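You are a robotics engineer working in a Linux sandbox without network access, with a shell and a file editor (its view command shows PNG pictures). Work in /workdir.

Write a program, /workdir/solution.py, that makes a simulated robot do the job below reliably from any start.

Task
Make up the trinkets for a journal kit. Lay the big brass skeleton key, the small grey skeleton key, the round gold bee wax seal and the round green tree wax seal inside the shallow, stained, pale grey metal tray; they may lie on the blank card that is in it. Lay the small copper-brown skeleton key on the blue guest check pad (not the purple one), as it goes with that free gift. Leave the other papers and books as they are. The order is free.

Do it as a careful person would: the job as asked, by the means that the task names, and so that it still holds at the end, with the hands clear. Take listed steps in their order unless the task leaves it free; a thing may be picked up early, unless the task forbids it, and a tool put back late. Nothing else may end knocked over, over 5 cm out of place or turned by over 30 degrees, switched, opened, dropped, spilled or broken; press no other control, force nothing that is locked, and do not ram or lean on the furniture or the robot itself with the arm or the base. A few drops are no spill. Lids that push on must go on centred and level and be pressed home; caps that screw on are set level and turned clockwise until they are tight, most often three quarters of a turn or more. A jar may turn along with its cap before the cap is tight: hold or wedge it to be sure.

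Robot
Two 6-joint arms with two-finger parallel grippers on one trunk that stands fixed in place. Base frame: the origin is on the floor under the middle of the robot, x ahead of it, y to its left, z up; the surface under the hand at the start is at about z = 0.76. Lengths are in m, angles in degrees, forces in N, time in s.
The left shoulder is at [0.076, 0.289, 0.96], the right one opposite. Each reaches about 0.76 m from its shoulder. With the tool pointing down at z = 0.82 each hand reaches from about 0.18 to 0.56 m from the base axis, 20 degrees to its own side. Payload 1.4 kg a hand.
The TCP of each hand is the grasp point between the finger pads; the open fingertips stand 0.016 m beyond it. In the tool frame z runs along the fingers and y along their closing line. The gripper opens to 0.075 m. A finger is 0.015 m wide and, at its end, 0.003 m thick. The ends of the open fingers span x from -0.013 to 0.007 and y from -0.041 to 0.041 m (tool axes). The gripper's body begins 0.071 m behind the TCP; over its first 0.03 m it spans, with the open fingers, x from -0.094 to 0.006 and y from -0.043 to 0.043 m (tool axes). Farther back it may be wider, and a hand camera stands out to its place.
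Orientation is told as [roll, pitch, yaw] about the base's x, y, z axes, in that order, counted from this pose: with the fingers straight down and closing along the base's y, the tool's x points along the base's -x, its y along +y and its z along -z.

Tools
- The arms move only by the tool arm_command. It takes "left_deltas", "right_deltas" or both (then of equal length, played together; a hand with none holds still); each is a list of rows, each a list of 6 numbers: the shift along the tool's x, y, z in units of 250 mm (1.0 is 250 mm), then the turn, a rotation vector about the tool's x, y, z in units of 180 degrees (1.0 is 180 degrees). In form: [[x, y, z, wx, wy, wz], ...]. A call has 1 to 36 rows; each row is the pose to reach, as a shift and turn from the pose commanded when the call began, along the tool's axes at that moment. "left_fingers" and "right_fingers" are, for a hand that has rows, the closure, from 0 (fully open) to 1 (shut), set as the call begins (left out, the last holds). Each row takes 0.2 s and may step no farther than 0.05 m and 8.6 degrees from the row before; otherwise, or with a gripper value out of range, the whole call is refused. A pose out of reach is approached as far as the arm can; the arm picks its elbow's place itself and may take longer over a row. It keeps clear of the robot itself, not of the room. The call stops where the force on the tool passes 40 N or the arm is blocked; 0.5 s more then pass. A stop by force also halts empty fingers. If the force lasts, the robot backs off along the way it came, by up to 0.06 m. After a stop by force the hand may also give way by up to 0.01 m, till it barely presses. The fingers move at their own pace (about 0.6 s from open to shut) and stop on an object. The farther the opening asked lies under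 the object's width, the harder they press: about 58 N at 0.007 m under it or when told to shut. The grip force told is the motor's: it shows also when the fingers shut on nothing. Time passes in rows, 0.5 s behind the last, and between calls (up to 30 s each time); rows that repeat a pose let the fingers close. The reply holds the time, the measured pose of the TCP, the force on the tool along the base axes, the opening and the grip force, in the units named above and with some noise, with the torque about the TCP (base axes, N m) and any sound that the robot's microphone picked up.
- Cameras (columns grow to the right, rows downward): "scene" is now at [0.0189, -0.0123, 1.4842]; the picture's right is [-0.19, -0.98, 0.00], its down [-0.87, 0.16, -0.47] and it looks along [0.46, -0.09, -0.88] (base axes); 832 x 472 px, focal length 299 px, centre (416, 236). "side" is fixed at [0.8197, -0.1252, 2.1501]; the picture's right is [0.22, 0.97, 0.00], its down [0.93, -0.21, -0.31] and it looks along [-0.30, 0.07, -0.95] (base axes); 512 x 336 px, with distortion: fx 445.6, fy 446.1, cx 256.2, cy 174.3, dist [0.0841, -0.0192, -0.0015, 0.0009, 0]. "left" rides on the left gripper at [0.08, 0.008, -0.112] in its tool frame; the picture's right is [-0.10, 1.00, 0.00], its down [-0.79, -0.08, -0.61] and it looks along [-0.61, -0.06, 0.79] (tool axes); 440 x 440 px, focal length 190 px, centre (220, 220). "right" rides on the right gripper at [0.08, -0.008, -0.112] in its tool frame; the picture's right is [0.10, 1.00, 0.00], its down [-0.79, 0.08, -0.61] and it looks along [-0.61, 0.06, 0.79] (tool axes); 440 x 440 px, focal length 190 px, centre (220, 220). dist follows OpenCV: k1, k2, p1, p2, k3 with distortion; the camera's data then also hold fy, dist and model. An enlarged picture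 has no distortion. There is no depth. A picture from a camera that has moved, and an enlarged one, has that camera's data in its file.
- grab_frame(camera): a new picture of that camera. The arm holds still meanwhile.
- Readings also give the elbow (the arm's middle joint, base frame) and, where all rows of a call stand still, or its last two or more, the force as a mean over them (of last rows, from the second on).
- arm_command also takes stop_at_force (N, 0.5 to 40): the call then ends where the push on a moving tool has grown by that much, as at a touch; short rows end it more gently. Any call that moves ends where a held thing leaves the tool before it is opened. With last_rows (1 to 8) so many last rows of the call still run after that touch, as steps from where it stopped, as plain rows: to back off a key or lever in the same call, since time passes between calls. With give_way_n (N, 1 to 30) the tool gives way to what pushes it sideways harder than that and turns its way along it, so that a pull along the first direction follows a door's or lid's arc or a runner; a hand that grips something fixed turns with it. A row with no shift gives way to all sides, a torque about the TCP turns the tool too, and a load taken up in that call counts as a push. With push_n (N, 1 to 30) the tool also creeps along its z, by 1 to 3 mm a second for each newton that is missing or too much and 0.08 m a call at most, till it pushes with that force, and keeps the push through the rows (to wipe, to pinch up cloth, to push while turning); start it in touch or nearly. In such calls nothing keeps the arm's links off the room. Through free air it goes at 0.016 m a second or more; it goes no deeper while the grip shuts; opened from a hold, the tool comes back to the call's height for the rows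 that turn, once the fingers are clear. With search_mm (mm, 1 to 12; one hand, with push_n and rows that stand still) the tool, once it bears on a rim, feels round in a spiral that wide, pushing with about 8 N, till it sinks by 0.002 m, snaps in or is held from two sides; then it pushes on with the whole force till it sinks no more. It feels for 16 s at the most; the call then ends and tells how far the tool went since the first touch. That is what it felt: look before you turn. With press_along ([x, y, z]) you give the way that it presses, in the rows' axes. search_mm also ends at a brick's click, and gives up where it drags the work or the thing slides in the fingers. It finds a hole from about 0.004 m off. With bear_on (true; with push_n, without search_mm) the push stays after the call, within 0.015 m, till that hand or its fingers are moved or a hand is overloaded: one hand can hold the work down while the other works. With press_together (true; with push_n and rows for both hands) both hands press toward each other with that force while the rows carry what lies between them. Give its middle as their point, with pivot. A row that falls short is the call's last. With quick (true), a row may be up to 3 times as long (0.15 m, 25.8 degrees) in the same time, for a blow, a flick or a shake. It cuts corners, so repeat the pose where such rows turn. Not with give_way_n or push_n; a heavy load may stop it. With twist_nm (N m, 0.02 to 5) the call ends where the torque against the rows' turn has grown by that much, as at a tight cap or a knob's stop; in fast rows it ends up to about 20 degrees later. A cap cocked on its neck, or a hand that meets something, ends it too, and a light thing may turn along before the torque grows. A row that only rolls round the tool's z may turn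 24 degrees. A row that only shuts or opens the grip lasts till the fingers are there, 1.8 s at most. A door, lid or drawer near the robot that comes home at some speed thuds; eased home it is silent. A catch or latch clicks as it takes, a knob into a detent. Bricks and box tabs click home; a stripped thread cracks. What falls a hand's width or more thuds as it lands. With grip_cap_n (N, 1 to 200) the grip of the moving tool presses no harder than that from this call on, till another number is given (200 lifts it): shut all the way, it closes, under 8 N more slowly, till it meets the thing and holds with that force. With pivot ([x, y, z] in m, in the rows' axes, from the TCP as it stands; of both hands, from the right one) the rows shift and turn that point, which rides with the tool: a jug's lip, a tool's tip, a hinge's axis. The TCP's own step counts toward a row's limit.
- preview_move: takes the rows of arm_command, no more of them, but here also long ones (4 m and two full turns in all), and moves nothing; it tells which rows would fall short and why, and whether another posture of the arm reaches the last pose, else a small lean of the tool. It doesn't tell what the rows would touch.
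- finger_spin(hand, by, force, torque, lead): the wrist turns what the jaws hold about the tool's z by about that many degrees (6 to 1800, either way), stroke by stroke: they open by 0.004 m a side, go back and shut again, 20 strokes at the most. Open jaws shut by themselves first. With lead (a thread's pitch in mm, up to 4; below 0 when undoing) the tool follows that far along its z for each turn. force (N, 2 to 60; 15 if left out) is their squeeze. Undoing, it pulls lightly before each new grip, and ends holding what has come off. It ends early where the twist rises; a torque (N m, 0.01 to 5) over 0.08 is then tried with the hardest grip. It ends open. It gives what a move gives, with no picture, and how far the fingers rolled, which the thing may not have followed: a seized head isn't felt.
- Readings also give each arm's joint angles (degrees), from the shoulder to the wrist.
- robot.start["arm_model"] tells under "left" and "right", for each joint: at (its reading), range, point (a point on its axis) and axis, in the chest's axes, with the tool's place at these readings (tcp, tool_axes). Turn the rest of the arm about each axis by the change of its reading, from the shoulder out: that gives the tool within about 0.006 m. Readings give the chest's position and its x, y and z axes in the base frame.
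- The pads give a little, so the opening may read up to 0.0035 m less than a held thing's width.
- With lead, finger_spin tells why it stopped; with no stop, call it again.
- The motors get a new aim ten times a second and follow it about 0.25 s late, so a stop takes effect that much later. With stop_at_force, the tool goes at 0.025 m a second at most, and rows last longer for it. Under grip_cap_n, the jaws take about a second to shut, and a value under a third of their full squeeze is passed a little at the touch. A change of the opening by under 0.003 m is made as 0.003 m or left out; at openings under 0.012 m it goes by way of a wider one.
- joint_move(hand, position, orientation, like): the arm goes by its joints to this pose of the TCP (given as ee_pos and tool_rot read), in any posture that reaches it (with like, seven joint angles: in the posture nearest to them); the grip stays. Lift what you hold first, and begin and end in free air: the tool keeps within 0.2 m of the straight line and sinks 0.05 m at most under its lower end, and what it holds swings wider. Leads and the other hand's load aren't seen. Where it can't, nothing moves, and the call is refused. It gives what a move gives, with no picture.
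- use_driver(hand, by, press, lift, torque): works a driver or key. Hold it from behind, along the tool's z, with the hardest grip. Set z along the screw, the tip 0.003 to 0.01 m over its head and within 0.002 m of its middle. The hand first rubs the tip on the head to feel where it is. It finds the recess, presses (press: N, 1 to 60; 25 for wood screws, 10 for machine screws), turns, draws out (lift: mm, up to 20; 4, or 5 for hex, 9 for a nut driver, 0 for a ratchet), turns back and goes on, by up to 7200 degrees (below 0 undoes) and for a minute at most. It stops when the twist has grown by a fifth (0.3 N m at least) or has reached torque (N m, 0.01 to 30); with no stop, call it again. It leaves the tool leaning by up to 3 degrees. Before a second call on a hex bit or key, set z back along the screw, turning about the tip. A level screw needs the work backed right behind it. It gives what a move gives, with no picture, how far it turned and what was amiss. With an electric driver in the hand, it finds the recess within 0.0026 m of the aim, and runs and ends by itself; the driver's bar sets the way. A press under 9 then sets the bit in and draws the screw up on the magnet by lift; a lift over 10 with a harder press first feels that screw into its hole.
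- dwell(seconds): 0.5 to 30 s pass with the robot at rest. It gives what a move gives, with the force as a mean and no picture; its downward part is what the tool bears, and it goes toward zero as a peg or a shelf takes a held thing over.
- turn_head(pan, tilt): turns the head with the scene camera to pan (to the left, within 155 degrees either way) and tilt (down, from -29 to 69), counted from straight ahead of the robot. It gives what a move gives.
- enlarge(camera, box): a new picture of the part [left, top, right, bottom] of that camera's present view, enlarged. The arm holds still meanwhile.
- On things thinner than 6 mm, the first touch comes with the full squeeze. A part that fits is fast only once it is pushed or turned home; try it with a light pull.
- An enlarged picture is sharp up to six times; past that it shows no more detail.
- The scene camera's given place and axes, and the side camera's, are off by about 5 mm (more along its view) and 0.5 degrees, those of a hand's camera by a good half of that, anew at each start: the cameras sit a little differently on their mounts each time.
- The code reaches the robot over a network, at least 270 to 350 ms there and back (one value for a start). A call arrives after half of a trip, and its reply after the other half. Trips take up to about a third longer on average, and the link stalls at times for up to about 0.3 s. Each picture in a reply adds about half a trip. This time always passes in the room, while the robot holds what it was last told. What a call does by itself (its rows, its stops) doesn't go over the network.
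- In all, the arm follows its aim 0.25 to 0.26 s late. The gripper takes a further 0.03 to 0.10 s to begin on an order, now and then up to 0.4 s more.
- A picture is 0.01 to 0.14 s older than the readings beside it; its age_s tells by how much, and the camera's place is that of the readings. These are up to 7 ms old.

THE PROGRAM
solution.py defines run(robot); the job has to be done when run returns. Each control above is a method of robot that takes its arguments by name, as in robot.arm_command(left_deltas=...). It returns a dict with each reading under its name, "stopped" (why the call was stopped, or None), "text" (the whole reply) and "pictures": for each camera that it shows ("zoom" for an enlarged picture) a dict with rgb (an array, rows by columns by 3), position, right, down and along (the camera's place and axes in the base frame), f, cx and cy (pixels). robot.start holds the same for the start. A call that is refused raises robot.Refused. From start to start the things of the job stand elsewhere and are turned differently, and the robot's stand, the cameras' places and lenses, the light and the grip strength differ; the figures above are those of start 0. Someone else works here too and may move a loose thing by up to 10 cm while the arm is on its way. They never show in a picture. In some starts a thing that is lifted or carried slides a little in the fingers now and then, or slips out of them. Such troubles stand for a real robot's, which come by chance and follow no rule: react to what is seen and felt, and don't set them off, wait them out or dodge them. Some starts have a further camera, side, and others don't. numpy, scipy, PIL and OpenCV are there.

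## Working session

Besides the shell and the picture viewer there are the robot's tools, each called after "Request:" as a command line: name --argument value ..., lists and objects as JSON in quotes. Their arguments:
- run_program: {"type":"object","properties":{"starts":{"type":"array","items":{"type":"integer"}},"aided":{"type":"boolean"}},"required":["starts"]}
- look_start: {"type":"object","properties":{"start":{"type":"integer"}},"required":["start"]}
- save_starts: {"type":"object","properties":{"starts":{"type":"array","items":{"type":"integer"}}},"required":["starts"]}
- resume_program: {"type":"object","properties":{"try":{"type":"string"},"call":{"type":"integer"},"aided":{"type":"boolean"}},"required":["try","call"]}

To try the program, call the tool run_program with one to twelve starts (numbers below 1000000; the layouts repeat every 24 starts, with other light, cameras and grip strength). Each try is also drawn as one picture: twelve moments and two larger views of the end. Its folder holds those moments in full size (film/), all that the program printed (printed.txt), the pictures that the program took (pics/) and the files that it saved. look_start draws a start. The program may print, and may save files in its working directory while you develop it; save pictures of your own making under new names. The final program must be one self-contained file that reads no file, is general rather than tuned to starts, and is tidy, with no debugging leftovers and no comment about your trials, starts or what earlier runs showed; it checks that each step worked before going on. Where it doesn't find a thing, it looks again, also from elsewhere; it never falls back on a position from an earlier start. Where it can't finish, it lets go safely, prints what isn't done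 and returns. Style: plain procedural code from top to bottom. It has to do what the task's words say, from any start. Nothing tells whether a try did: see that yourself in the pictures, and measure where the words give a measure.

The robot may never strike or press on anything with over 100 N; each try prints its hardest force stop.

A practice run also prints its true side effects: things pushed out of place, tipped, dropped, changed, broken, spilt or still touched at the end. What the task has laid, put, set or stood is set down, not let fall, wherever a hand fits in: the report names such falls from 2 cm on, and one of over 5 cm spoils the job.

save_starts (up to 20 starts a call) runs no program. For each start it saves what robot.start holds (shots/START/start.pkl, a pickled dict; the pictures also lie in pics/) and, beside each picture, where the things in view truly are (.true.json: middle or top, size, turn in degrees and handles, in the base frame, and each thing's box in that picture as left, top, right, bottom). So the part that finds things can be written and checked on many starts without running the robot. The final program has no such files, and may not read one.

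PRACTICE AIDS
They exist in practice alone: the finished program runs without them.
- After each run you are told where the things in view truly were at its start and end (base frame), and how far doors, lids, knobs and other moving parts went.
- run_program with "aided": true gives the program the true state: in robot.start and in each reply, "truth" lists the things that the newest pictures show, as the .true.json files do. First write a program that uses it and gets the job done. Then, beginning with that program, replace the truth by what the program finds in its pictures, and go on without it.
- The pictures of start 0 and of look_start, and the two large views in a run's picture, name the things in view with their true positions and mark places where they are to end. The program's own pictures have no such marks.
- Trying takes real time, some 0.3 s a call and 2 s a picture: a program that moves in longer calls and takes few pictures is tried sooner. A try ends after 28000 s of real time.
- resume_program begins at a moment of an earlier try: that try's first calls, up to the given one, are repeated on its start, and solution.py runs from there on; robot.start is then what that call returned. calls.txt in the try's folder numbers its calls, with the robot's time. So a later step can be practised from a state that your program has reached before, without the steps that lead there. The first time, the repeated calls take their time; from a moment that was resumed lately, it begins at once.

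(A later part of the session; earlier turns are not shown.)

```bash
cd /workdir; cat dev/part3.py
```

```text
# ---------------------------------------------------------------- moving a hand

def tool_axes(yaw, pitch=0.0, roll=0.0):
    return turn("yxz", [pitch, roll, yaw]) @ TOOL_DOWN


def bearing(hand, points):
    offset = np.asarray(points)[..., :2] - hand["shoulder"][:2]
    return np.degrees(np.arctan2(offset[..., 1], offset[..., 0]))


def wrist_turn(hand, points, axes):
    """How far the tool is turned from the line that runs out to it from the shoulder."""
    return wrap(np.degrees(np.arctan2(-axes[0, 1], axes[1, 1])) - bearing(hand, points))


def in_reach(hand, tips, axes):
    """Whether the arm's lengths and the wrist's range allow these fingertip poses, with a margin."""
    wrist = tips + axes @ [-0.044, 0.0, -0.182]
    outward = np.radians(bearing(hand, wrist))
    lean = np.arctan2(axes[0, 2] * np.cos(outward) + axes[1, 2] * np.sin(outward), -axes[2, 2])
    x, y, z = np.moveaxis(wrist - hand["shoulder"], -1, 0)
    span = np.hypot(np.hypot(x, y) - 0.02 - 0.071 * np.sin(lean), z + 0.071 * np.cos(lean))
    return (span < 0.497) & (np.abs(wrist_turn(hand, wrist, axes)) < 104)


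def rows_to(hand, tips, axes, step=0.04):
    """Rows that take a hand straight to a pose on the map, and the tool's axes that they end on."""
    here, now = read_pose(hand)
    there = tips - tip_offset(axes) - hand["shift"]
    start = hand["aim"]
    end = start @ now.T @ hand["twist"].T @ axes
    swing = (bearing(hand, there) + wrist_turn(hand, there, end)
             - bearing(hand, here) - wrist_turn(hand, here, start))
    lean = Rotation.from_matrix(turn("z", -swing) @ end @ start.T)
    count = max(np.linalg.norm(there - here) / step, (abs(swing) + np.degrees(lean.magnitude())) / 8)
    rows = []
    for share in np.linspace(0, 1, min(int(count) + 2, 36))[1:]:
        change = turn("z", share * swing) @ (lean ** share).as_matrix()
        spin = Rotation.from_matrix(start.T @ change @ start).as_rotvec(degrees=True)
        rows.append(np.append(share * (there - here) @ start / 0.25, spin / 180).tolist())
    return rows, end


def command(robot, hand, rows, opening=None, **options):
    """Play rows on one hand; whether they ran to their end."""
    side = hand["side"]
    if opening is not None:
        options[side + "_fingers"] = float(np.clip(1 - opening / FULL_OPENING, 0, 1))
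    hand["reply"] = robot.arm_command(**{side + "_deltas": rows}, **options)
    if angle_of(hand["aim"] @ read_pose(hand)[1].T) > 4:
        note("  aim reset", angle_of(hand["aim"] @ read_pose(hand)[1].T))  # DEV
        hand["aim"] = read_pose(hand)[1]
    if hand["reply"]["stopped"]: note("  STOPPED", hand["reply"]["stopped"])  # DEV
    if "out of reach" in hand["reply"]["text"]: note("  STOPPED short", [v for k, v in hand["reply"].items() if "reach" in k])  # DEV
    return not hand["reply"]["stopped"] and "would meet the robot's body" not in hand["reply"]["text"]


def set_fingers(robot, hand, opening):
    return command(robot, hand, [[0.0] * 6], opening)


def move(robot, hand, tips, axes, step=0.04, **options):
    rows, hand["aim"] = rows_to(hand, np.asarray(tips), axes, step)
    return command(robot, hand, rows + rows[-1:], **options)


def can_work_at(robot, hand, tips, axes):
    """Ask the robot whether a hand can go straight to a pose, down to the desk and up again.

    The way up is tried a little nearer to the robot, as a margin from its stand.
    """
    heights = DESK_Z + np.linspace(0, APPROACH, 5)
    path = [[*tips[:2], z] for z in heights[::-1] if z < tips[2]]
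    path += [[tips[0] - STAND_ROOM, tips[1], z] for z in heights]
    rows = rows_to(hand, tips, axes)[0] + [rows_to(hand, np.array(point), axes)[0][-1] for point in path]
    text = robot.preview_move(**{hand["side"] + "_deltas": rows[-36:]})["text"]
    if "every row is in reach" not in text: note("  preview", tips * 1000, len(rows), text[:150])  # DEV
    return "every row is in reach" in text


def rise(robot, hand, z):
    """Take the fingertips straight up to a height; the arm trails, so it may take a second go."""
    place, axes = true_pose(hand)
    for _ in range(3):
        if true_pose(hand)[0][2] > z - 0.004:
            break
        if not move(robot, hand, [*place[:2], z + 0.003], axes, step=0.015):
            return False
    return True


def touch_down(robot, hand, place, floor):
    """Lower the fingertips at a place until they bear lightly on something.

    They do once they stop following: at the floor, or for several steps above it.
    """
    tips, axes = true_pose(hand)
    move(robot, hand, [*place, floor - 0.003], axes, step=0.005, stop_at_force=10)
    lost = true_pose(hand)[0][2] - floor + 0.003
    pressed = 0.0
    for _ in range(10):
        tips, axes = true_pose(hand)
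        note("  down lost", round(lost * 1000, 1), "at", (tips - [*place, floor]) * 1000, "F", np.array(hand["reply"][hand["side"] + "_force"]))  # DEV
        if lost > 0.002 and tips[2] < floor + 0.002 or pressed > (0.002 if tips[2] < floor + 0.005 else 0.007):
            return
        move(robot, hand, tips - [0, 0, 0.004], axes, step=0.005)
        lost = true_pose(hand)[0][2] - tips[2] + 0.004
        pressed = pressed + lost if lost > 0.002 else 0.0


def ease_off(robot, hand):
    """Lift the fingertips just clear of what they bear on, so that they don't scrape as they open."""
    touch, axes = true_pose(hand)
    clear = touch[2] + 0.0012 + 0.007 * abs(axes[2, 1])
    for step in [0.007] + [0.004] * 7:
        height = true_pose(hand)[0][2]
        if height > clear:
            break
        move(robot, hand, [*touch[:2], height + step], axes)
    note("  ease", round((true_pose(hand)[0][2] - clear) * 1000, 1), (true_pose(hand)[0] - touch) * 1000)  # DEV


def stand_by(robot, hand, **options):
    """Hold a hand over the middle of its half of the desk."""
    return move(robot, hand, [0.32, 0.3 * SIDES[hand["side"]], DESK_Z + 0.15], tool_axes(0), **options)


def park(robot, hand):
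    """Take an empty hand out of the head camera's view."""
    way = SIDES[hand["side"]]
    rise(robot, hand, DESK_Z + HOVER)
    stand_by(robot, hand, opening=FULL_OPENING)
    if "mount" not in hand:
        calibrate(robot, hand)
    move(robot, hand, [0.14, 0.55 * way, DESK_Z + 0.22], tool_axes(60 * way))


# ---------------------------------------------------------------- surveying the desk

def map_points():
    return MAP_CORNER - np.moveaxis(np.indices(MAP_SHAPE), 0, -1) * MM


def inside(desk, goal, points, margin=0.0):
    """Which points lie within the outline of the tray or the pad, by that margin."""
    if goal not in desk["poses"]:
        return np.zeros(np.shape(points)[:-1], bool)
    return (np.abs(gather(desk["poses"][goal], points)) < np.array(GOALS[goal]["size"]) / 2 - margin).all(-1)


def footprint(name, step=0.003):
    """Points that cover a thing, along and across it."""
    cover, _, grid = stencil(name, step)
    return grid[cover > 0.2]


def floor_under(desk, pose):
    return DESK_Z + max(GOALS[goal]["floor"] * inside(desk, goal, pose[:2]) for goal in GOALS)


def underside(desk, name, pose):
    """How high a thing's middle rests: on the floor there, or propped up by a rim or an edge."""
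    for goal in GOALS:
        within = inside(desk, goal, spread(pose, footprint(name)))
        if within.any() and not within.all():
            return DESK_Z + GOALS[goal]["edge"] / 2
    return floor_under(desk, pose)


def is_done(desk, name):
    if name not in desk["poses"]:
        return False
    return inside(desk, THINGS[name]["goal"], spread(desk["poses"][name], footprint(name)), 0.003).all()


def head_shots(robot, pan, tilt, rows, columns):
    """Enlarged pictures of the desk, tile by tile."""
    robot.turn_head(pan=pan, tilt=tilt)
    whole = robot.grab_frame(camera="scene")["pictures"]["scene"]
    height, width = whole["rgb"].shape[:2]
    xs, ys = np.linspace(0.22, 0.70, rows + 1), np.linspace(-0.57, 0.57, columns + 1)
    shots = []
    for near, far in zip(xs - 0.05, xs[1:] + 0.05):
        for right, left in zip(ys - 0.05, ys[1:] + 0.05):
            ends = project(camera_of(whole), [[x, y, DESK_Z] for x in (near, far) for y in (right, left)])
            box = np.clip([ends.min(0), ends.max(0)], 0, [width, height]).astype(int).ravel().tolist()
            shots.append(head_shot(robot.enlarge(camera="scene", box=box)["pictures"]["zoom"]))
    return shots


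def identify(desk, view):
    """Add to the known poses whatever is still missing and shows in a view."""
    poses = desk["poses"]
    for name in [*GOALS, *THINGS]:
        if name in poses:
            continue
        guess = desk["last"].get(name)
        pose = find_goal(view, name, guess) if name in GOALS else search(desk, view, name, DESK_Z, guess, 0.1)
        if pose is not None and name in THINGS:
            pose[:2] = at_height(view, pose[:2], DESK_Z, underside(desk, name, pose))
        if pose is not None:
            poses[name] = pose
    return len(poses) == len(GOALS) + len(THINGS)


def survey(robot, hands, desk):
    """Map the desk and find everything on it afresh; the hands have to be parked."""
    desk["last"].update(desk["poses"])
    desk["poses"] = {}
    for head in ((0, 60, 1, 2), (12, 52, 2, 3)):
        view = flatten(head_shots(robot, *head), DESK_Z)
        complete = identify(desk, view)
        covered = np.any([inside(desk, goal, map_points()) for goal in GOALS], axis=0)
        desk["grain"], desk["bare"] = grain(view, covered)
        desk["clutter"] = not_desk(view)
        note("survey", "missing", [n for n in [*GOALS, *THINGS] if n not in desk["poses"]], "done", [n[:4] for n in THINGS if is_done(desk, n)])  # DEV
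        if complete:
            return
    for hand in hands.values():
        stand_by(robot, hand)
        for x, y in ((0.30, 0.40), (0.45, 0.36), (0.45, 0.14), (0.30, 0.08)):
            tips = np.array([x, y * SIDES[hand["side"]], DESK_Z + HIGH])
            if not complete and move(robot, hand, tips, tool_axes(bearing(hand, tips))):
                complete = identify(desk, look(robot, hand, desk, DESK_Z))
        park(robot, hand)
        if complete:
            return


# ---------------------------------------------------------------- planning

def distances(points):
    """For each point of the map, its distance from the nearest of these points."""
    free = np.ones(MAP_SHAPE, np.uint8)
    free[tuple(np.int32(np.clip((MAP_CORNER - points) / MM + 0.5, 0, np.array(MAP_SHAPE) - 1)).T)] = 0
    return cv2.distanceTransform(free, cv2.DIST_L2, 5) * MM


def clearance_map(desk, moved):
    """For each point of the map, its distance from the edges of all but the thing to be moved."""
    shapes = {}
    for name, pose in desk["poses"].items():
        ends = corners({**THINGS, **GOALS}[name]["size"])
        outline = np.linspace(ends, np.roll(ends, 1, axis=0), 240).reshape(-1, 2)
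        shapes[name] = spread(pose, outline if name in GOALS else footprint(name, 0.002))
    points = map_points()
    clutter = desk["clutter"] & ~inside(desk, "tray", points, -0.012) | inside(desk, "pad", points)
    near_things = distances(np.vstack([shapes[name] for name in shapes if name in THINGS])) < 0.007
    beside = distance_transform_edt(clutter & near_things, return_distances=False, return_indices=True)
    clutter = cv2.morphologyEx(np.uint8(clutter[tuple(beside)]), cv2.MORPH_OPEN, np.ones((9, 9), np.uint8))
    edges = points[clutter > cv2.erode(clutter, None)]
    return distances(np.vstack([edges] + [shapes[name] for name in shapes if name != moved]))


def room_for(clearance, points):
    """The least clearance among some points."""
    return sample(clearance, (MAP_CORNER - points) / MM).min(-1)


def card_cost(desk, points):
    """Grows as some points come near the edge of the card, which a fingertip would catch on."""
    if "tray" not in desk["poses"]:
        return 0.0
    beyond = np.abs(gather(desk["poses"]["tray"], points)) - np.array(CARD_SIZE) / 2
    return 2 * np.maximum(0.009 - np.abs(beyond.max(-1)).min(-1), 0) / MM


def finger_sweep(grasp, narrow, wide):
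    """Points that the fingers pass over between two openings, along and across the thing."""
    ys = np.arange(wide / 2 + 0.005, narrow / 2 - MM, -0.0025)
    points = [[x, way * y] for x in (-0.006, 0.0, 0.006, 0.011, 0.016) for y in ys for way in (1, -1)]
    return spread(np.array([grasp["along"], 0.0, grasp["yaw"]]), points)


def hand_pose(pose, grasp, z, roll=0.0):
    """The fingertips and the tool's axes for a grasp on a thing at a pose."""
    place = spread(pose, [grasp["along"], 0.0])
    return np.append(place, z), tool_axes(pose[2] + grasp["yaw"], grasp["pitch"], roll)


def release_opening(name):
    return THINGS[name]["neck"] + 0.013


def spots(hand, desk, name, grasp, clearance):
    """Where a hand can lay a thing that it holds so: (pose, roll), the roomiest first."""
    goal = THINGS[name]["goal"]
    half = np.array(GOALS[goal]["size"]) / 2
    grid = np.mgrid[-half[0]:half[0]:0.006, -half[1]:half[1]:0.006]
    middles = spread(desk["poses"][goal], grid.reshape(2, -1).T)
    body = footprint(name, THINGS[name]["size"][0] / 20)
    sweep = finger_sweep(grasp, THINGS[name]["neck"], release_opening(name))
    source = desk["poses"][name]
    found = []
    for swing in range(-180, 180, 10):
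        origin = np.array([0.0, 0.0, source[2] + swing])
        covered, swept = (middles[:, None] + spread(origin, points) for points in (body, sweep))
        room = np.minimum(room_for(clearance, covered), room_for(clearance, swept))
        fits = (room > 0.006) & inside(desk, goal, covered).all(1) & (covered[..., 0].min(1) > NEAR_X + 0.02)
        askew = abs(wrap(origin[2] - desk["poses"][goal][2], 180)) * ("key" in name)
        cost = 20 * np.linalg.norm(middles - source[:2], axis=1) - np.minimum(room, 0.025) / MM
        cost += 0.02 * abs(swing) + 0.1 * askew + card_cost(desk, swept)
        for roll in (0, 8, -8, 16, -16, 24, -24):
            tips, axes = hand_pose(origin, grasp, DESK_Z + HOVER, roll)
            good = fits & in_reach(hand, tips + np.insert(middles, 2, 0.0, axis=1), axes)
            if good.any():
                best = np.where(good, cost, np.inf).argmin()
                found.append((cost[best] + 0.5 * abs(roll), np.append(middles[best], origin[2]), roll))
    return [spot[1:] for spot in sorted(found, key=lambda spot: spot[0])]


def grasps(hand, desk, name, clearance, failures):
    """The ways in which a hand can pinch a thing, the safest first; failures shuffle them."""
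    pose, thing = desk["poses"][name], THINGS[name]
    alongs = [0.0] if "seal" in name else np.array([-0.02, -0.12, 0.08, -0.22, 0.18]) * thing["size"][0]
    chance = np.random.default_rng(failures)
    found = []
    for yaw, along, pitch, slack in product(range(0, 360, 15 if "seal" in name else 180), alongs,
                                            (0, 8, -8, 16, -16, 24, -24), (0.022, 0.013)):
        grasp = dict(yaw=yaw, along=along, pitch=pitch, opening=thing["neck"] + slack)
        tips, axes = hand_pose(pose, grasp, DESK_Z + HOVER)
        if in_reach(hand, tips, axes):
            swept = spread(pose, finger_sweep(grasp, 0.0, grasp["opening"]))
            grasp["room"] = room_for(clearance, swept)
            cost = (3 * max(0.012 - grasp["room"], 0) + 0.6 * abs(along - alongs[0]) - slack) / MM
            cost += 0.6 * abs(pitch) + 0.03 * abs(wrist_turn(hand, tips, axes)) + card_cost(desk, swept)
            cost += 30 * (grasp["room"] < FINGER_ROOM) + chance.uniform(0, 4 * failures)
            found.append((cost, grasp))
    return [grasp for _, grasp in sorted(found, key=lambda entry: entry[0])]


def choose_grasp(robot, hand, desk, name, failures):
    """The safest grasp that the arm can get to and can then lay the thing down from, or None."""
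    pose, clearance = desk["poses"][name], clearance_map(desk, name)
    tried = set()
    for grasp in grasps(hand, desk, name, clearance, failures):
        place = grasp["yaw"], grasp["pitch"], grasp["along"]
        if place in tried or len(tried) > 60:
            continue
        tried.add(place)
        if can_work_at(robot, hand, *hand_pose(pose, grasp, DESK_Z + APPROACH)) \
                and spots(hand, desk, name, grasp, clearance):
            note(" grasp", {k: round(float(v), 3) for k, v in grasp.items()})  # DEV
            return grasp
    return None


# ---------------------------------------------------------------- picking up and laying down

def holds(hand):
    """Whether the fingers stand as far apart as the thing that they were shut on is wide."""
    neck = THINGS[hand["load"]]["neck"]
    return max(neck - 0.006, 0.0005) < gap(hand) < neck + 0.005


def misalignment(hand, tips, axes):
    """How far a hand is from a pose: sideways, and in its turn."""
    now_tips, now_axes = true_pose(hand)
    return np.linalg.norm((now_tips - tips)[:2]), angle_of(now_axes @ axes.T)


def line_up(robot, hand, desk, name, grasp):
    """Bring the open fingers right over a thing by sight; False if it isn't about where it was.

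    If the hand's camera misses a thing that the head has since found again, the map has to do.
    """
    pose = desk["poses"][name]
    level = underside(desk, name, pose)
    if not move(robot, hand, *hand_pose(pose, grasp, DESK_Z + APPROACH)):
        return False
    heights = [HOVER] + [AIM] * 5
    for count, height in enumerate(heights, 1):
        if not move(robot, hand, *hand_pose(pose, grasp, level + height), opening=grasp["opening"]):
            return False
        view = look(robot, hand, desk, level + THINGS[name]["thick"] / 2)
        found = search(desk, view, name, level, pose, 0.015)
        if found is None and desk["missed"] != name:
            note("  not seen")  # DEV
            desk["missed"] = name
            return False
        if found is None: note("  not seen, blind")  # DEV
        found = desk["poses"][name] = pose if found is None else found
        if np.linalg.norm((found - pose)[:2]) > 0.02 or abs(wrap(found[2] - pose[2])) > 20:
            note("  moved", (found - pose) * [1000, 1000, 1])  # DEV
            return False
        pose = found
        shift, angle = misalignment(hand, *hand_pose(pose, grasp, level))
        note("  off", round(shift * 1000, 1), round(angle, 1), "h", round((true_pose(hand)[0][2] - level) * 1000, 1))  # DEV
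        if height == AIM and (shift < 0.003 and angle < 1.5 or count == len(heights) and shift < 0.006):
            return True
    return False


def draw_clear(robot, hand, desk, name, grasp):
    """Draw a hemmed-in thing into the open with the shut fingertips: a key by its bow."""
    grasp = dict(grasp, along=BOW * THINGS[name]["size"][0] * ("key" in name), pitch=0)
    clearance = np.minimum(clearance_map(desk, name), 0.02)
    if not line_up(robot, hand, desk, name, grasp):
        return
    pose = desk["poses"][name]
    body = footprint(name)
    front = spread(pose, body[body[:, 0] >= 0] if "key" in name else body)
    ways = [turn("z", angle)[:2, 0] for angle in range(0, 360, 15)]
    steps = np.arange(1, 7) * 0.005
    way = max(ways, key=lambda way: sum(room_for(clearance, front + way * step) for step in steps))
    floor = floor_under(desk, pose)
    set_fingers(robot, hand, 0.0)
    touch_down(robot, hand, hand_pose(pose, grasp, floor)[0][:2] + 0.006 * way * ("seal" in name), floor)
    tips, axes = true_pose(hand)
    note("  DRAW", way, "h", round((tips[2] - floor) * 1000, 1))  # DEV
    if tips[2] < floor + 0.011:
        move(robot, hand, tips + [*0.04 * way, 0.007], axes, step=0.005)  # The rise lightens the push.
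        note("  drawn", (true_pose(hand)[0] - tips) * 1000)  # DEV


def pick_up(robot, hand, desk, name, grasp):
    """Pinch a thing off what it lies on and lift it; whether the hand then holds it."""
    if not line_up(robot, hand, desk, name, grasp):
        return False
    pose = desk["poses"][name]
    floor = floor_under(desk, pose)
    touch_down(robot, hand, hand_pose(pose, grasp, floor)[0][:2], floor)
    hand["load"] = name
    set_fingers(robot, hand, 0.0)
    note("  shut", gap(hand), hand["reply"][hand["side"] + "_finger_force"])  # DEV
    if holds(hand) and rise(robot, hand, max(floor + AIM, DESK_Z + CARRY)) and holds(hand):
        note("  lifted", gap(hand), true_pose(hand)[0] * 1000)  # DEV
        return True
    let_go(robot, hand, floor)
    return False


def let_go(robot, hand, floor, place=None):
    """Set what a hand holds down, right below it unless a place is given, and open the fingers."""
    if holds(hand):
        touch_down(robot, hand, true_pose(hand)[0][:2] if place is None else place, floor)
        ease_off(robot, hand)
    set_fingers(robot, hand, max(release_opening(hand["load"]), gap(hand) + 0.013))
    hand["load"] = None


def lay_down(robot, hand, desk, name, grasp):
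    """Carry a held thing to its goal and lay it there; if that fails, lay it back where it was."""
    goal, source = THINGS[name]["goal"], desk["poses"][name]
    floor = DESK_Z + GOALS[goal]["floor"]
    height = true_pose(hand)[0][2]
    for pose, roll in spots(hand, desk, name, grasp, clearance_map(desk, name))[:20]:
        tips, axes = hand_pose(pose, grasp, height, roll)
        if not can_work_at(robot, hand, tips, axes):
            continue
        note(" spot", gather(desk["poses"][goal], pose[:2]) * 1000, round(wrap(pose[2] - desk["poses"][goal][2])), "roll", roll, "swing", round(pose[2] - source[2]))  # DEV
        if not move(robot, hand, tips, axes, step=0.025):
            break
        shift = goal_shift(look(robot, hand, desk, DESK_Z + GOALS[goal]["edge"]), goal, desk["poses"][goal])
        if shift is None:
            note("  goal not there")  # DEV
            break
        if shift.any(): note("  GOAL SHIFT", shift * 1000)  # DEV
        tips = tips + shift
        note("  off", (true_pose(hand)[0] - tips) * 1000, round(misalignment(hand, tips, axes)[1], 1), gap(hand))  # DEV
        if not move(robot, hand, [*tips[:2], max(floor + 0.015, DESK_Z + AIM)], axes, step=0.01):
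            break
        let_go(robot, hand, floor, tips[:2])
        desk["poses"][name] = pose
        return
    if holds(hand) and rise(robot, hand, height):
        move(robot, hand, *hand_pose(source, grasp, height), step=0.025)
    if not holds(hand):
        desk["poses"][name] = np.append(true_pose(hand)[0][:2], source[2])
    let_go(robot, hand, floor_under(desk, true_pose(hand)[0]))


def transfer(robot, hands, desk, name, failures):
    """One attempt to take a thing to its goal, with the nearer hand that can do it."""
    for hand in sorted(hands.values(), key=lambda hand: -SIDES[hand["side"]] * desk["poses"][name][1]):
        grasp = stand_by(robot, hand) and choose_grasp(robot, hand, desk, name, failures)
        if grasp and grasp["room"] < FINGER_ROOM:
            draw_clear(robot, hand, desk, name, grasp)
        elif grasp and pick_up(robot, hand, desk, name, grasp):
            lay_down(robot, hand, desk, name, grasp)
        park(robot, hand)
        if grasp:
            return


def work(robot, hands, desk):
    """Survey and transfer in turn until all is done; a thing that keeps failing waits for the others."""
    attempts = dict.fromkeys(THINGS, 0)
    for hand in hands.values():
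        park(robot, hand)
    while True:
        survey(robot, hands, desk)
        undone = [name for name in THINGS if not is_done(desk, name)]
        name = min(undone, key=lambda name: attempts[name] // (ATTEMPTS // 2), default=None)
        if name is None or attempts[name] >= ATTEMPTS:
            return
        note("==", name, attempts[name], desk["poses"].get(name, np.zeros(3)) * [1000, 1000, 1])  # DEV
        if name in desk["poses"] and THINGS[name]["goal"] in desk["poses"]:
            transfer(robot, hands, desk, name, attempts[name])
            attempts[name] += 1
        else:
            attempts[name] += ATTEMPTS // 2


def run(robot):
    hands, desk = {}, dict(poses={}, last={}, missed=None)
    for side in SIDES:
        first_joint = robot.start["arm_model"][side]["point"][0]
        hands[side] = dict(side=side, reply=robot.start, twist=np.eye(3), shift=np.zeros(3), load=None,
                           shoulder=np.add(robot.start["chest position"], [*first_joint[:2], 0]))
        hands[side]["aim"] = read_pose(hands[side])[1]
    try:
        work(robot, hands, desk)
    except robot.Refused as refusal:
        print(f"The robot refused a call: {refusal}")
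        for hand in hands.values():
            if hand["load"]:
                let_go(robot, hand, floor_under(desk, true_pose(hand)[0]))
            rise(robot, hand, DESK_Z + HIGH)
    undone = [name for name in THINGS if not is_done(desk, name)]
    for name in undone:
        print(f"Not done: the {name} was not seen lying within the {THINGS[name]['goal']}.")
    if not undone:
        print("Done: both seals and two keys lie in the tray, and the copper key lies on the blue pad.")
```

```bash
cd /workdir; cat dev/part1.py
```

```text
"""Make up the trinkets for a journal kit.

The head camera gives a top-down map of the desk in which the things are found by shape and
colour. Close to a thing, the hand camera is placed on that map by the wood grain, which tells
where the fingertips truly are. Each thing is pinched off the desk, carried low, set down, and
then looked for again where it belongs.

Lengths are in metres and angles in degrees. Maps have one pixel a millimetre; their rows run
along the base's -x and their columns along its -y.
"""
from itertools import product

import cv2
import numpy as np
from scipy.ndimage import distance_transform_edt, map_coordinates
from scipy.optimize import minimize
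from scipy.spatial.transform import Rotation

MM = 0.001
DESK_Z = 0.76
MAP_CORNER = (0.80, 0.68)
MAP_SHAPE = (612, 1360)
NEAR_X = 0.205  # Nearer than this, the robot's stand hides the desk from the head.

# size: length and width; thick: height; neck: width where it is pinched.
THINGS = {
    "brass key": dict(size=(0.161, 0.040), thick=0.010, neck=0.0095, colour="gold", goal="tray"),
    "bee seal": dict(size=(0.032, 0.032), thick=0.004, neck=0.032, colour="gold", goal="tray"),
    "tree seal": dict(size=(0.032, 0.032), thick=0.004, neck=0.032, colour="green", goal="tray"),
    "grey key": dict(size=(0.088, 0.022), thick=0.006, neck=0.005, colour="grey", goal="tray"),
    "copper key": dict(size=(0.073, 0.018), thick=0.005, neck=0.004, colour="copper", goal="pad"),
}
BOW = 0.4  # From a key's middle to the middle of its bow, in key lengths.
# edge: height of the outline over the desk; floor: height of what things are laid on;
# clear: how much of each side has to stand out from what lies next to it.
GOALS = {
    "tray": dict(size=(0.240, 0.180), edge=0.014, floor=0.002, colour="pale", clear=0.5),
    "pad": dict(size=(0.170, 0.085), edge=0.014, floor=0.014, colour="blue", clear=0.35),
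}

CARD_SIZE = (0.127, 0.089)  # It lies in the middle of the tray.

SIDES = {"left": 1, "right": -1}
TOOL_DOWN = np.diag([-1.0, 1.0, -1.0])
FULL_OPENING = 0.075
# A finger's cross-sections in the tool frame, from its end on: z, front x, back x, thickness.
FINGER = np.array([[0.016, 0.007, -0.004, 0.003], [-0.011, 0.007, -0.026, 0.007],
                   [-0.047, 0.007, -0.053, 0.0225], [-0.070, 0.007, -0.070, 0.030]])
# Heights of the fingertips over the desk or over what a thing lies on.
HIGH, APPROACH, HOVER, CARRY, AIM = 0.11, 0.075, 0.05, 0.033, 0.022
FINGER_ROOM = 0.004  # What the fingers keep from other things as they come down and close.
STAND_ROOM = 0.012  # What a hand keeps from the robot's stand, which overhangs the desk.
ATTEMPTS = 8


# ---------------------------------------------------------------- geometry and pictures

def turn(axes, angles):
    return Rotation.from_euler(axes, angles, degrees=True).as_matrix()


def wrap(angle, period=360.0):
    return (angle + period / 2) % period - period / 2


def spread(pose, points):
    """Points given along and across a thing lying at pose (x, y, yaw), in the base frame."""
    return np.asarray(points) @ turn("z", pose[2])[:2, :2].T + pose[:2]


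def gather(pose, points):
    """The inverse of spread."""
    return (np.asarray(points) - pose[:2]) @ turn("z", pose[2])[:2, :2]


def corners(size):
    return np.array([[1, 1], [1, -1], [-1, -1], [-1, 1]]) * np.array(size) / 2


def camera_of(picture):
    axes = np.array([picture["right"], picture["down"], picture["along"]]).T
    f = picture["f"]
    lens = np.array([[f, 0, picture["cx"] - 0.5], [0, f, picture["cy"] - 0.5], [0, 0, 1]])
    return dict(eye=np.array(picture["position"], float), lens=lens,
                axes=Rotation.from_matrix(axes).as_matrix())


def project(camera, points):
    rays = (np.asarray(points) - camera["eye"]) @ camera["axes"] @ camera["lens"].T
    return rays[..., :2] / rays[..., 2:]


def flatten(shots, z, corner=MAP_CORNER, shape=MAP_SHAPE):
    """Top-down view of the plane at height z, blended from shots of (rgb, camera, weight)."""
    total, weights = np.zeros(shape + (3,), np.float32), np.zeros(shape, np.float32)
    rows, cols = np.mgrid[:shape[0], :shape[1]]
    flags = cv2.INTER_LINEAR | cv2.WARP_INVERSE_MAP
    for rgb, camera, weight in shots:
        plane = np.array([[0, -MM, corner[0]], [-MM, 0, corner[1]], [0, 0, z]])
        plane[:, 2] -= camera["eye"]
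        warp = camera["lens"] @ camera["axes"].T @ plane
        part = cv2.warpPerspective(weight, warp, shape[::-1], flags=flags)
        part *= (part >= 1) & (warp[2, 0] * cols + warp[2, 1] * rows + warp[2, 2] > 0.01)
        total += cv2.warpPerspective(np.float32(rgb), warp, shape[::-1], flags=flags) * part[..., None]
        weights += part
    seen = weights > 0
    rgb = total / np.maximum(weights, 1e-6)[..., None]
    nearest = distance_transform_edt(~seen, return_distances=False, return_indices=True)
    rgb = rgb[tuple(nearest)]
    red, green, blue = np.log(rgb + 10).transpose(2, 0, 1)
    return dict(corner=np.array(corner), z=z, eye=shots[0][1]["eye"], seen=seen,
                light=(red + green + blue) / 3, red=red - green, yellow=(red + green) / 2 - blue)


def head_shot(picture):
    """A head camera picture whose weight fades toward its border."""
    inside = np.pad(np.ones(picture["rgb"].shape[:2], np.uint8), 1)
    return picture["rgb"], camera_of(picture), cv2.distanceTransform(inside, cv2.DIST_L1, 3)[1:-1, 1:-1] - 1


def at_height(view, points, z_from, z_to):
    """Slide points of one level to another along the view's lines of sight."""
    eye = view["eye"]
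    return eye[:2] + (np.asarray(points) - eye[:2]) * (eye[2] - z_to) / (eye[2] - z_from)


def pixels(view, points, z):
    """Rows and columns at which points of height z show in a view."""
    return (view["corner"] - at_height(view, points, z, view["z"])) / MM


def sample(image, places):
    return map_coordinates(image, np.moveaxis(places, -1, 0), order=1, mode="nearest", output=np.float32)


def blur(image, sigma):
    return cv2.GaussianBlur(image, (0, 0), sigma)


def disc(width):
    return cv2.getStructuringElement(cv2.MORPH_ELLIPSE, (width, width))


def median(image, width):
    low, high = image.min(), image.max() + 1e-3
    levels = np.uint8((image - low) / (high - low) * 255 + 0.5)
    return np.float32(cv2.medianBlur(levels, width)) / 255 * (high - low) + low


# ---------------------------------------------------------------- finding things

def cue(view, colour):
    """An image that is bright where the view has that colour; for grey, on thin and bluish things."""
    light, red, yellow = view["light"], view["red"], view["yellow"]
    if colour == "grey":
        closed, opened = (cv2.morphologyEx(light, way, disc(7)) for way in (cv2.MORPH_CLOSE, cv2.MORPH_OPEN))
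        bluish = np.maximum(median(blur(yellow, 1.0), 17) - blur(yellow, 1.0), 0)
        return blur(0.4 * np.tanh((closed - opened + bluish) / 0.4), 1.0)
    return blur({"gold": yellow, "green": -red, "copper": red, "pale": light,
                 "blue": 0.3 * light - 1.5 * red - yellow}[colour], 0.8)


def silhouette(name, u, v, tilted):
    """Which of the points u along and v across a thing it covers; a key's bow is at +u."""
    length, width = {**THINGS, **GOALS}[name]["size"]
    if name in GOALS:
        return (np.abs(u) < length / 2) & (np.abs(v) < width / 2)
    if "seal" in name:
        return np.hypot(u, v / (0.65 if tilted else 1)) < length / 2
    u, v = u / length, np.abs(v) / length
    shaft = (u > -0.5) & (u < 0.32) & (v < 0.03)
    if tilted:
        return shaft | (np.hypot((u - BOW) / 0.1, v / 0.05) < 1)
    bow = (np.hypot((u - BOW) / 0.1, v / 0.123) < 1) & (np.hypot((u - BOW) / 0.058, v / 0.081) > 1)
    bit = (np.abs(u + 0.41) < 0.046) & (v < 0.118)
    return bow + shaft * 1.0 + 0.5 * (bit & ~shaft)


def stencil(name, step, yaw=0.0, tilted=False):
    """A thing's cover on a map grid, the cells in and round it, and the cells' places."""
    length, width = {**THINGS, **GOALS}[name]["size"]
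    border = 0.2 * width
    half = int((np.hypot(length, width) / 2 + border) / step)
    fine = (3 * half + 1 - np.arange(6 * half + 3)) * step / 3
    grid = np.stack(np.meshgrid(fine, fine, indexing="ij"), -1)
    u, v = np.moveaxis(gather(np.array([0, 0, yaw]), grid), -1, 0)
    cover = np.float32(silhouette(name, u, v, tilted))
    near = cv2.distanceTransform(np.uint8(cover == 0), cv2.DIST_L2, 3) * step / 3 < max(border, 0.006)
    cover = cv2.resize(cover, None, fx=1 / 3, fy=1 / 3, interpolation=cv2.INTER_AREA)
    return cover, near[1::3, 1::3], grid[1::3, 1::3]


def candidates(view, name, image, z, count, tilted=False):
    """Rough poses at which a thing's shape stands out best in a cue image."""
    length = {**THINGS, **GOALS}[name]["size"][0]
    scale = max(2, round(length / 0.045))
    small = cv2.resize(image, None, fx=1 / scale, fy=1 / scale, interpolation=cv2.INTER_AREA)
    best, best_yaw = np.full(small.shape, -1.0), np.zeros(small.shape)
    for yaw in range(0, 360 if "key" in name else 180 if name in GOALS or tilted else 1, 6):
        cover, near, _ = stencil(name, scale * MM, yaw, tilted)
        kernel = (cover - cover[near].mean()) * near
        mean_kernel = np.float32(near / near.sum())
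        mean = cv2.filter2D(small, -1, mean_kernel)
        variance = cv2.filter2D(small * small, -1, mean_kernel) - mean * mean
        score = cv2.filter2D(small, -1, kernel / np.sqrt((kernel ** 2).sum() * near.sum()))
        score /= np.sqrt(np.maximum(variance, 0) + 0.04 ** 2)
        best_yaw[score > best] = yaw
        best = np.maximum(best, score)
    poses = []
    for _ in range(count):
        row, col = np.unravel_index(best.argmax(), best.shape)
        place = view["corner"] - ((np.array([row, col]) + 0.5) * scale - 0.5) * MM
        poses.append(np.append(at_height(view, place, view["z"], z), best_yaw[row, col]))
        best[max(row - 6, 0):row + 7, max(col - 6, 0):col + 7] = -1
    return poses


def polish(score, pose, unit=(0.002, 0.002, 2.0)):
    """The nearby pose with the best score, and that score."""
    result = minimize(lambda step: -score(pose + step * unit), np.zeros(3), method="Nelder-Mead",
                      options=dict(initial_simplex=np.vstack([np.zeros(3), np.eye(3)]),
                                   xatol=0.05, fatol=1e-3))
    return pose + result.x * unit, -result.fun


def colour_fits(colour, red, yellow):
    """Whether a thing that is so much redder and yellower than its ground has that colour."""
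    if colour == "gold":
        return yellow > 0.1 and -0.1 < red < 0.7 * yellow
    if colour == "copper":
        return red > 0.15 and 0.15 * red < yellow < 1.8 * red
    if colour == "green":
        return red < -0.13 and yellow > -0.2
    return abs(red) < 0.13 and abs(yellow) < 0.22


def match_thing(view, name, image, z, start, expected=False, tilted=False):
    """Fit a thing near a rough pose: (likeness, pose); 0 if what lies there has another colour.

    A flat key has to show its bow, unless it is expected at that pose. One that stands on
    edge has to end where a key would, as the edge of something else doesn't.
    """
    seen, length = np.float32(view["seen"]), THINGS[name]["size"][0]
    cover, near, grid = stencil(name, MM, tilted=tilted)
    cover, grid = blur(cover, 1.0)[near], grid[near]

    def likeness(pose, part=slice(None), hidden=0.0):
        places = pixels(view, spread(pose, grid[part]), z)
        weight = sample(seen, places)
        if weight @ cover[part] < 0.5 * cover[part].sum():
            return hidden
        spreads = np.cov(sample(image, places), cover[part], aweights=weight)
        return spreads[0, 1] / np.sqrt((spreads[0, 0] + 0.02 ** 2) * spreads[1, 1])

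    pose, score = polish(likeness, start)
    if "key" in name and tilted:
        beyond = spread(pose, [[length, 0.0], [-length, 0.0]])
        score -= max(0.0, *(likeness(np.append(place, pose[2])) - 0.2 for place in beyond))
    elif "key" in name:
        score = min(score, likeness(pose, grid[:, 0] > 0.3 * length, hidden=0.7 if expected else 0.0))
    places = pixels(view, spread(pose, grid), z)
    shown = sample(seen, places) > 0.99
    inner, outer = places[shown & (cover > 0.6)], places[shown & (cover < 0.05)]
    if not (len(inner) and len(outer)):
        return 0.0, pose
    tint = [sample(view[c], inner).mean() - np.median(sample(view[c], outer)) for c in ("red", "yellow")]
    return score * colour_fits(THINGS[name]["colour"], *tint), pose * [1, 1, "key" in name]


def find_thing(view, name, floor, guess, roam):
    """A thing's pose (x, y, yaw) in a view, or None.

    At a guess, less likeness will do, and within roam of it the thing may also lean or stand on edge.
    """
    z = floor + THINGS[name]["thick"] / 2
    image = cue(view, THINGS[name]["colour"])
    least, enough, sure = (0.75, 0.85, 0.92) if "seal" in name else (0.52, 0.6, 0.78)
    score, pose = (0.0, None) if guess is None else match_thing(view, name, image, z, guess, expected=True)
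    if score < sure:
        matches = [match_thing(view, name, image, z, start) for start in candidates(view, name, image, z, 8)]
        score, pose = max([(score, pose)] + [m for m in matches if m[0] > enough], key=lambda m: m[0])
    if score <= least and guess is not None:
        starts = [guess] + candidates(view, name, image, z, 30, tilted=True)
        matches = [match_thing(view, name, image, z, start, tilted=True) for start in starts
                   if np.linalg.norm((start - guess)[:2]) < roam]
        score, pose = max([(0.0, pose)] + [m for m in matches if m[0] > 0.8], key=lambda m: m[0])
        pose[2] = guess[2] + wrap(pose[2] - guess[2], 180)
        note("  tilted", name, round(score, 2))  # DEV
    SCORES.append((len(LOG), name, round(float(score), 2)))  # DEV
    return pose if score > least else None


def search(desk, view, name, floor, guess, roam):
    """Find a thing in a view; failing that, without the tray's rim, which looks much like a shaft."""
    pose = find_thing(view, name, floor, guess, roam)
    if pose is not None or "tray" not in desk["poses"]:
        return pose
    ends = spread(desk["poses"]["tray"], corners(np.array(GOALS["tray"]["size"]) - 0.003))
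    levels = DESK_Z + np.linspace(0, GOALS["tray"]["edge"], 5)
    rim = [np.int32(pixels(view, ends, z)[:, ::-1] + 0.5) for z in levels]
    seen = cv2.polylines(np.uint8(view["seen"]), rim, True, 0, 4) > 0
    note("  rimless", name)  # DEV
    return find_thing(dict(view, seen=seen), name, floor, guess, roam)


def not_desk(view):
    """Where a map shows something broad that is coloured otherwise than the desk's front part."""
    front = slice(int((MAP_CORNER[0] - 0.5) / MM), int((MAP_CORNER[0] - NEAR_X) / MM))
    other = np.any([np.abs(blur(view[channel], 1.5) - np.median(view[channel][front])) > most
                    for channel, most in (("light", 0.45), ("red", 0.08), ("yellow", 0.13))], axis=0)
    return cv2.morphologyEx(np.uint8(other), cv2.MORPH_OPEN, disc(17)) > 0


def outline_gauge(view, name):
    """A function of a pose of the tray or pad: per side, how much edge shows and how much is in view.

    An edge is brighter than what lies outside it, or with either_way than one of its two sides.
    """
    goal = GOALS[name]
    image, seen = blur(view["light"] - view["yellow"] * 2 / 3, 0.8), np.float32(view["seen"])
    ends = corners(np.array(goal["size"]) - 0.003)
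    sides = np.linspace(ends, np.roll(ends, -1, axis=0), 42, axis=1)[:, 1:-1]
    outward = np.array([[1, 0], [0, -1], [-1, 0], [0, 1]])[:, None]

    def gauge(pose, grown=0.0, level="edge", either_way=False):
        lines = spread(pose, [sides + outward * (grown + step) for step in (-0.003, 0.0, 0.003)])
        places = pixels(view, lines, DESK_Z + goal[level])
        inner, rim, outer = sample(image, places)
        shown = sample(seen, places).prod(0) * (lines[1, ..., 0] > NEAR_X)
        step = rim - (np.minimum(inner, outer) if either_way else outer)
        return (np.tanh(step / 0.15) * shown).sum(1), shown.sum(1)

    return gauge


def outline_shows(view, name, pose, by_corner=False):
    """Whether two sides or more of the tray or pad are in view, and each shows its edge.

    With by_corner, two very clear sides that meet will also do.
    """
    gauge = outline_gauge(view, name)
    edge, shown = np.stack([gauge(pose, grown, either_way=name == "tray")
                            for grown in np.arange(-5, 6) * MM], axis=1)
    counted = shown.min(0) > 8
    share = (edge / np.maximum(shown, 1)).max(0) * counted
    if by_corner and np.minimum(share, np.roll(share, 1)).max() > 0.9:
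        return True
    return counted.sum() >= 2 and (share[counted] > GOALS[name]["clear"]).all()


def goal_shift(view, name, pose):
    """The least shift from a pose at which the tray or pad shows in a view; None if it isn't near."""
    shifts = sorted(np.mgrid[-2:3, -2:3, :1].reshape(3, -1).T * 0.005, key=np.linalg.norm)
    return next((shift for shift in shifts if outline_shows(view, name, pose + shift, by_corner=True)), None)


def find_goal(view, name, guess=None):
    """The pose (x, y, yaw of the long side) of the tray or the pad, or None."""
    z = DESK_Z + GOALS[name]["edge"]
    gauge = outline_gauge(view, name)

    def score(pose):
        edge, shown = gauge(pose)
        if name == "tray":
            edge = edge + gauge(pose, -0.003, "floor")[0] / 2
        return edge.sum() / max(shown.sum(), 90)

    guesses = candidates(view, name, cue(view, GOALS[name]["colour"]), z, 6)
    shifts = np.arange(-0.016, 0.017, 0.002)
    for guess in guesses if guess is None else [guess] + guesses:
        starts = [guess + [dx, dy, yaw] for dx in shifts for dy in shifts for yaw in (-3, -1.5, 0, 1.5, 3)]
        pose, share = polish(score, max(starts, key=score))
        middle = pixels(view, spread(pose, np.mgrid[-5:6, -2:3].reshape(2, -1).T * 0.012), z)
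        blue = np.median(sample(view["red"], middle)) < np.median(view["red"][view["seen"]]) - 0.1
        if share < 0.85: note("goal", name, round(share, 2), blue, outline_shows(view, name, pose))  # DEV
        SCORES.append((len(LOG), name, round(float(share), 2)))  # DEV
        if share > 0.7 and blue == (name == "pad") and outline_shows(view, name, pose):
            return pose
    return None
```

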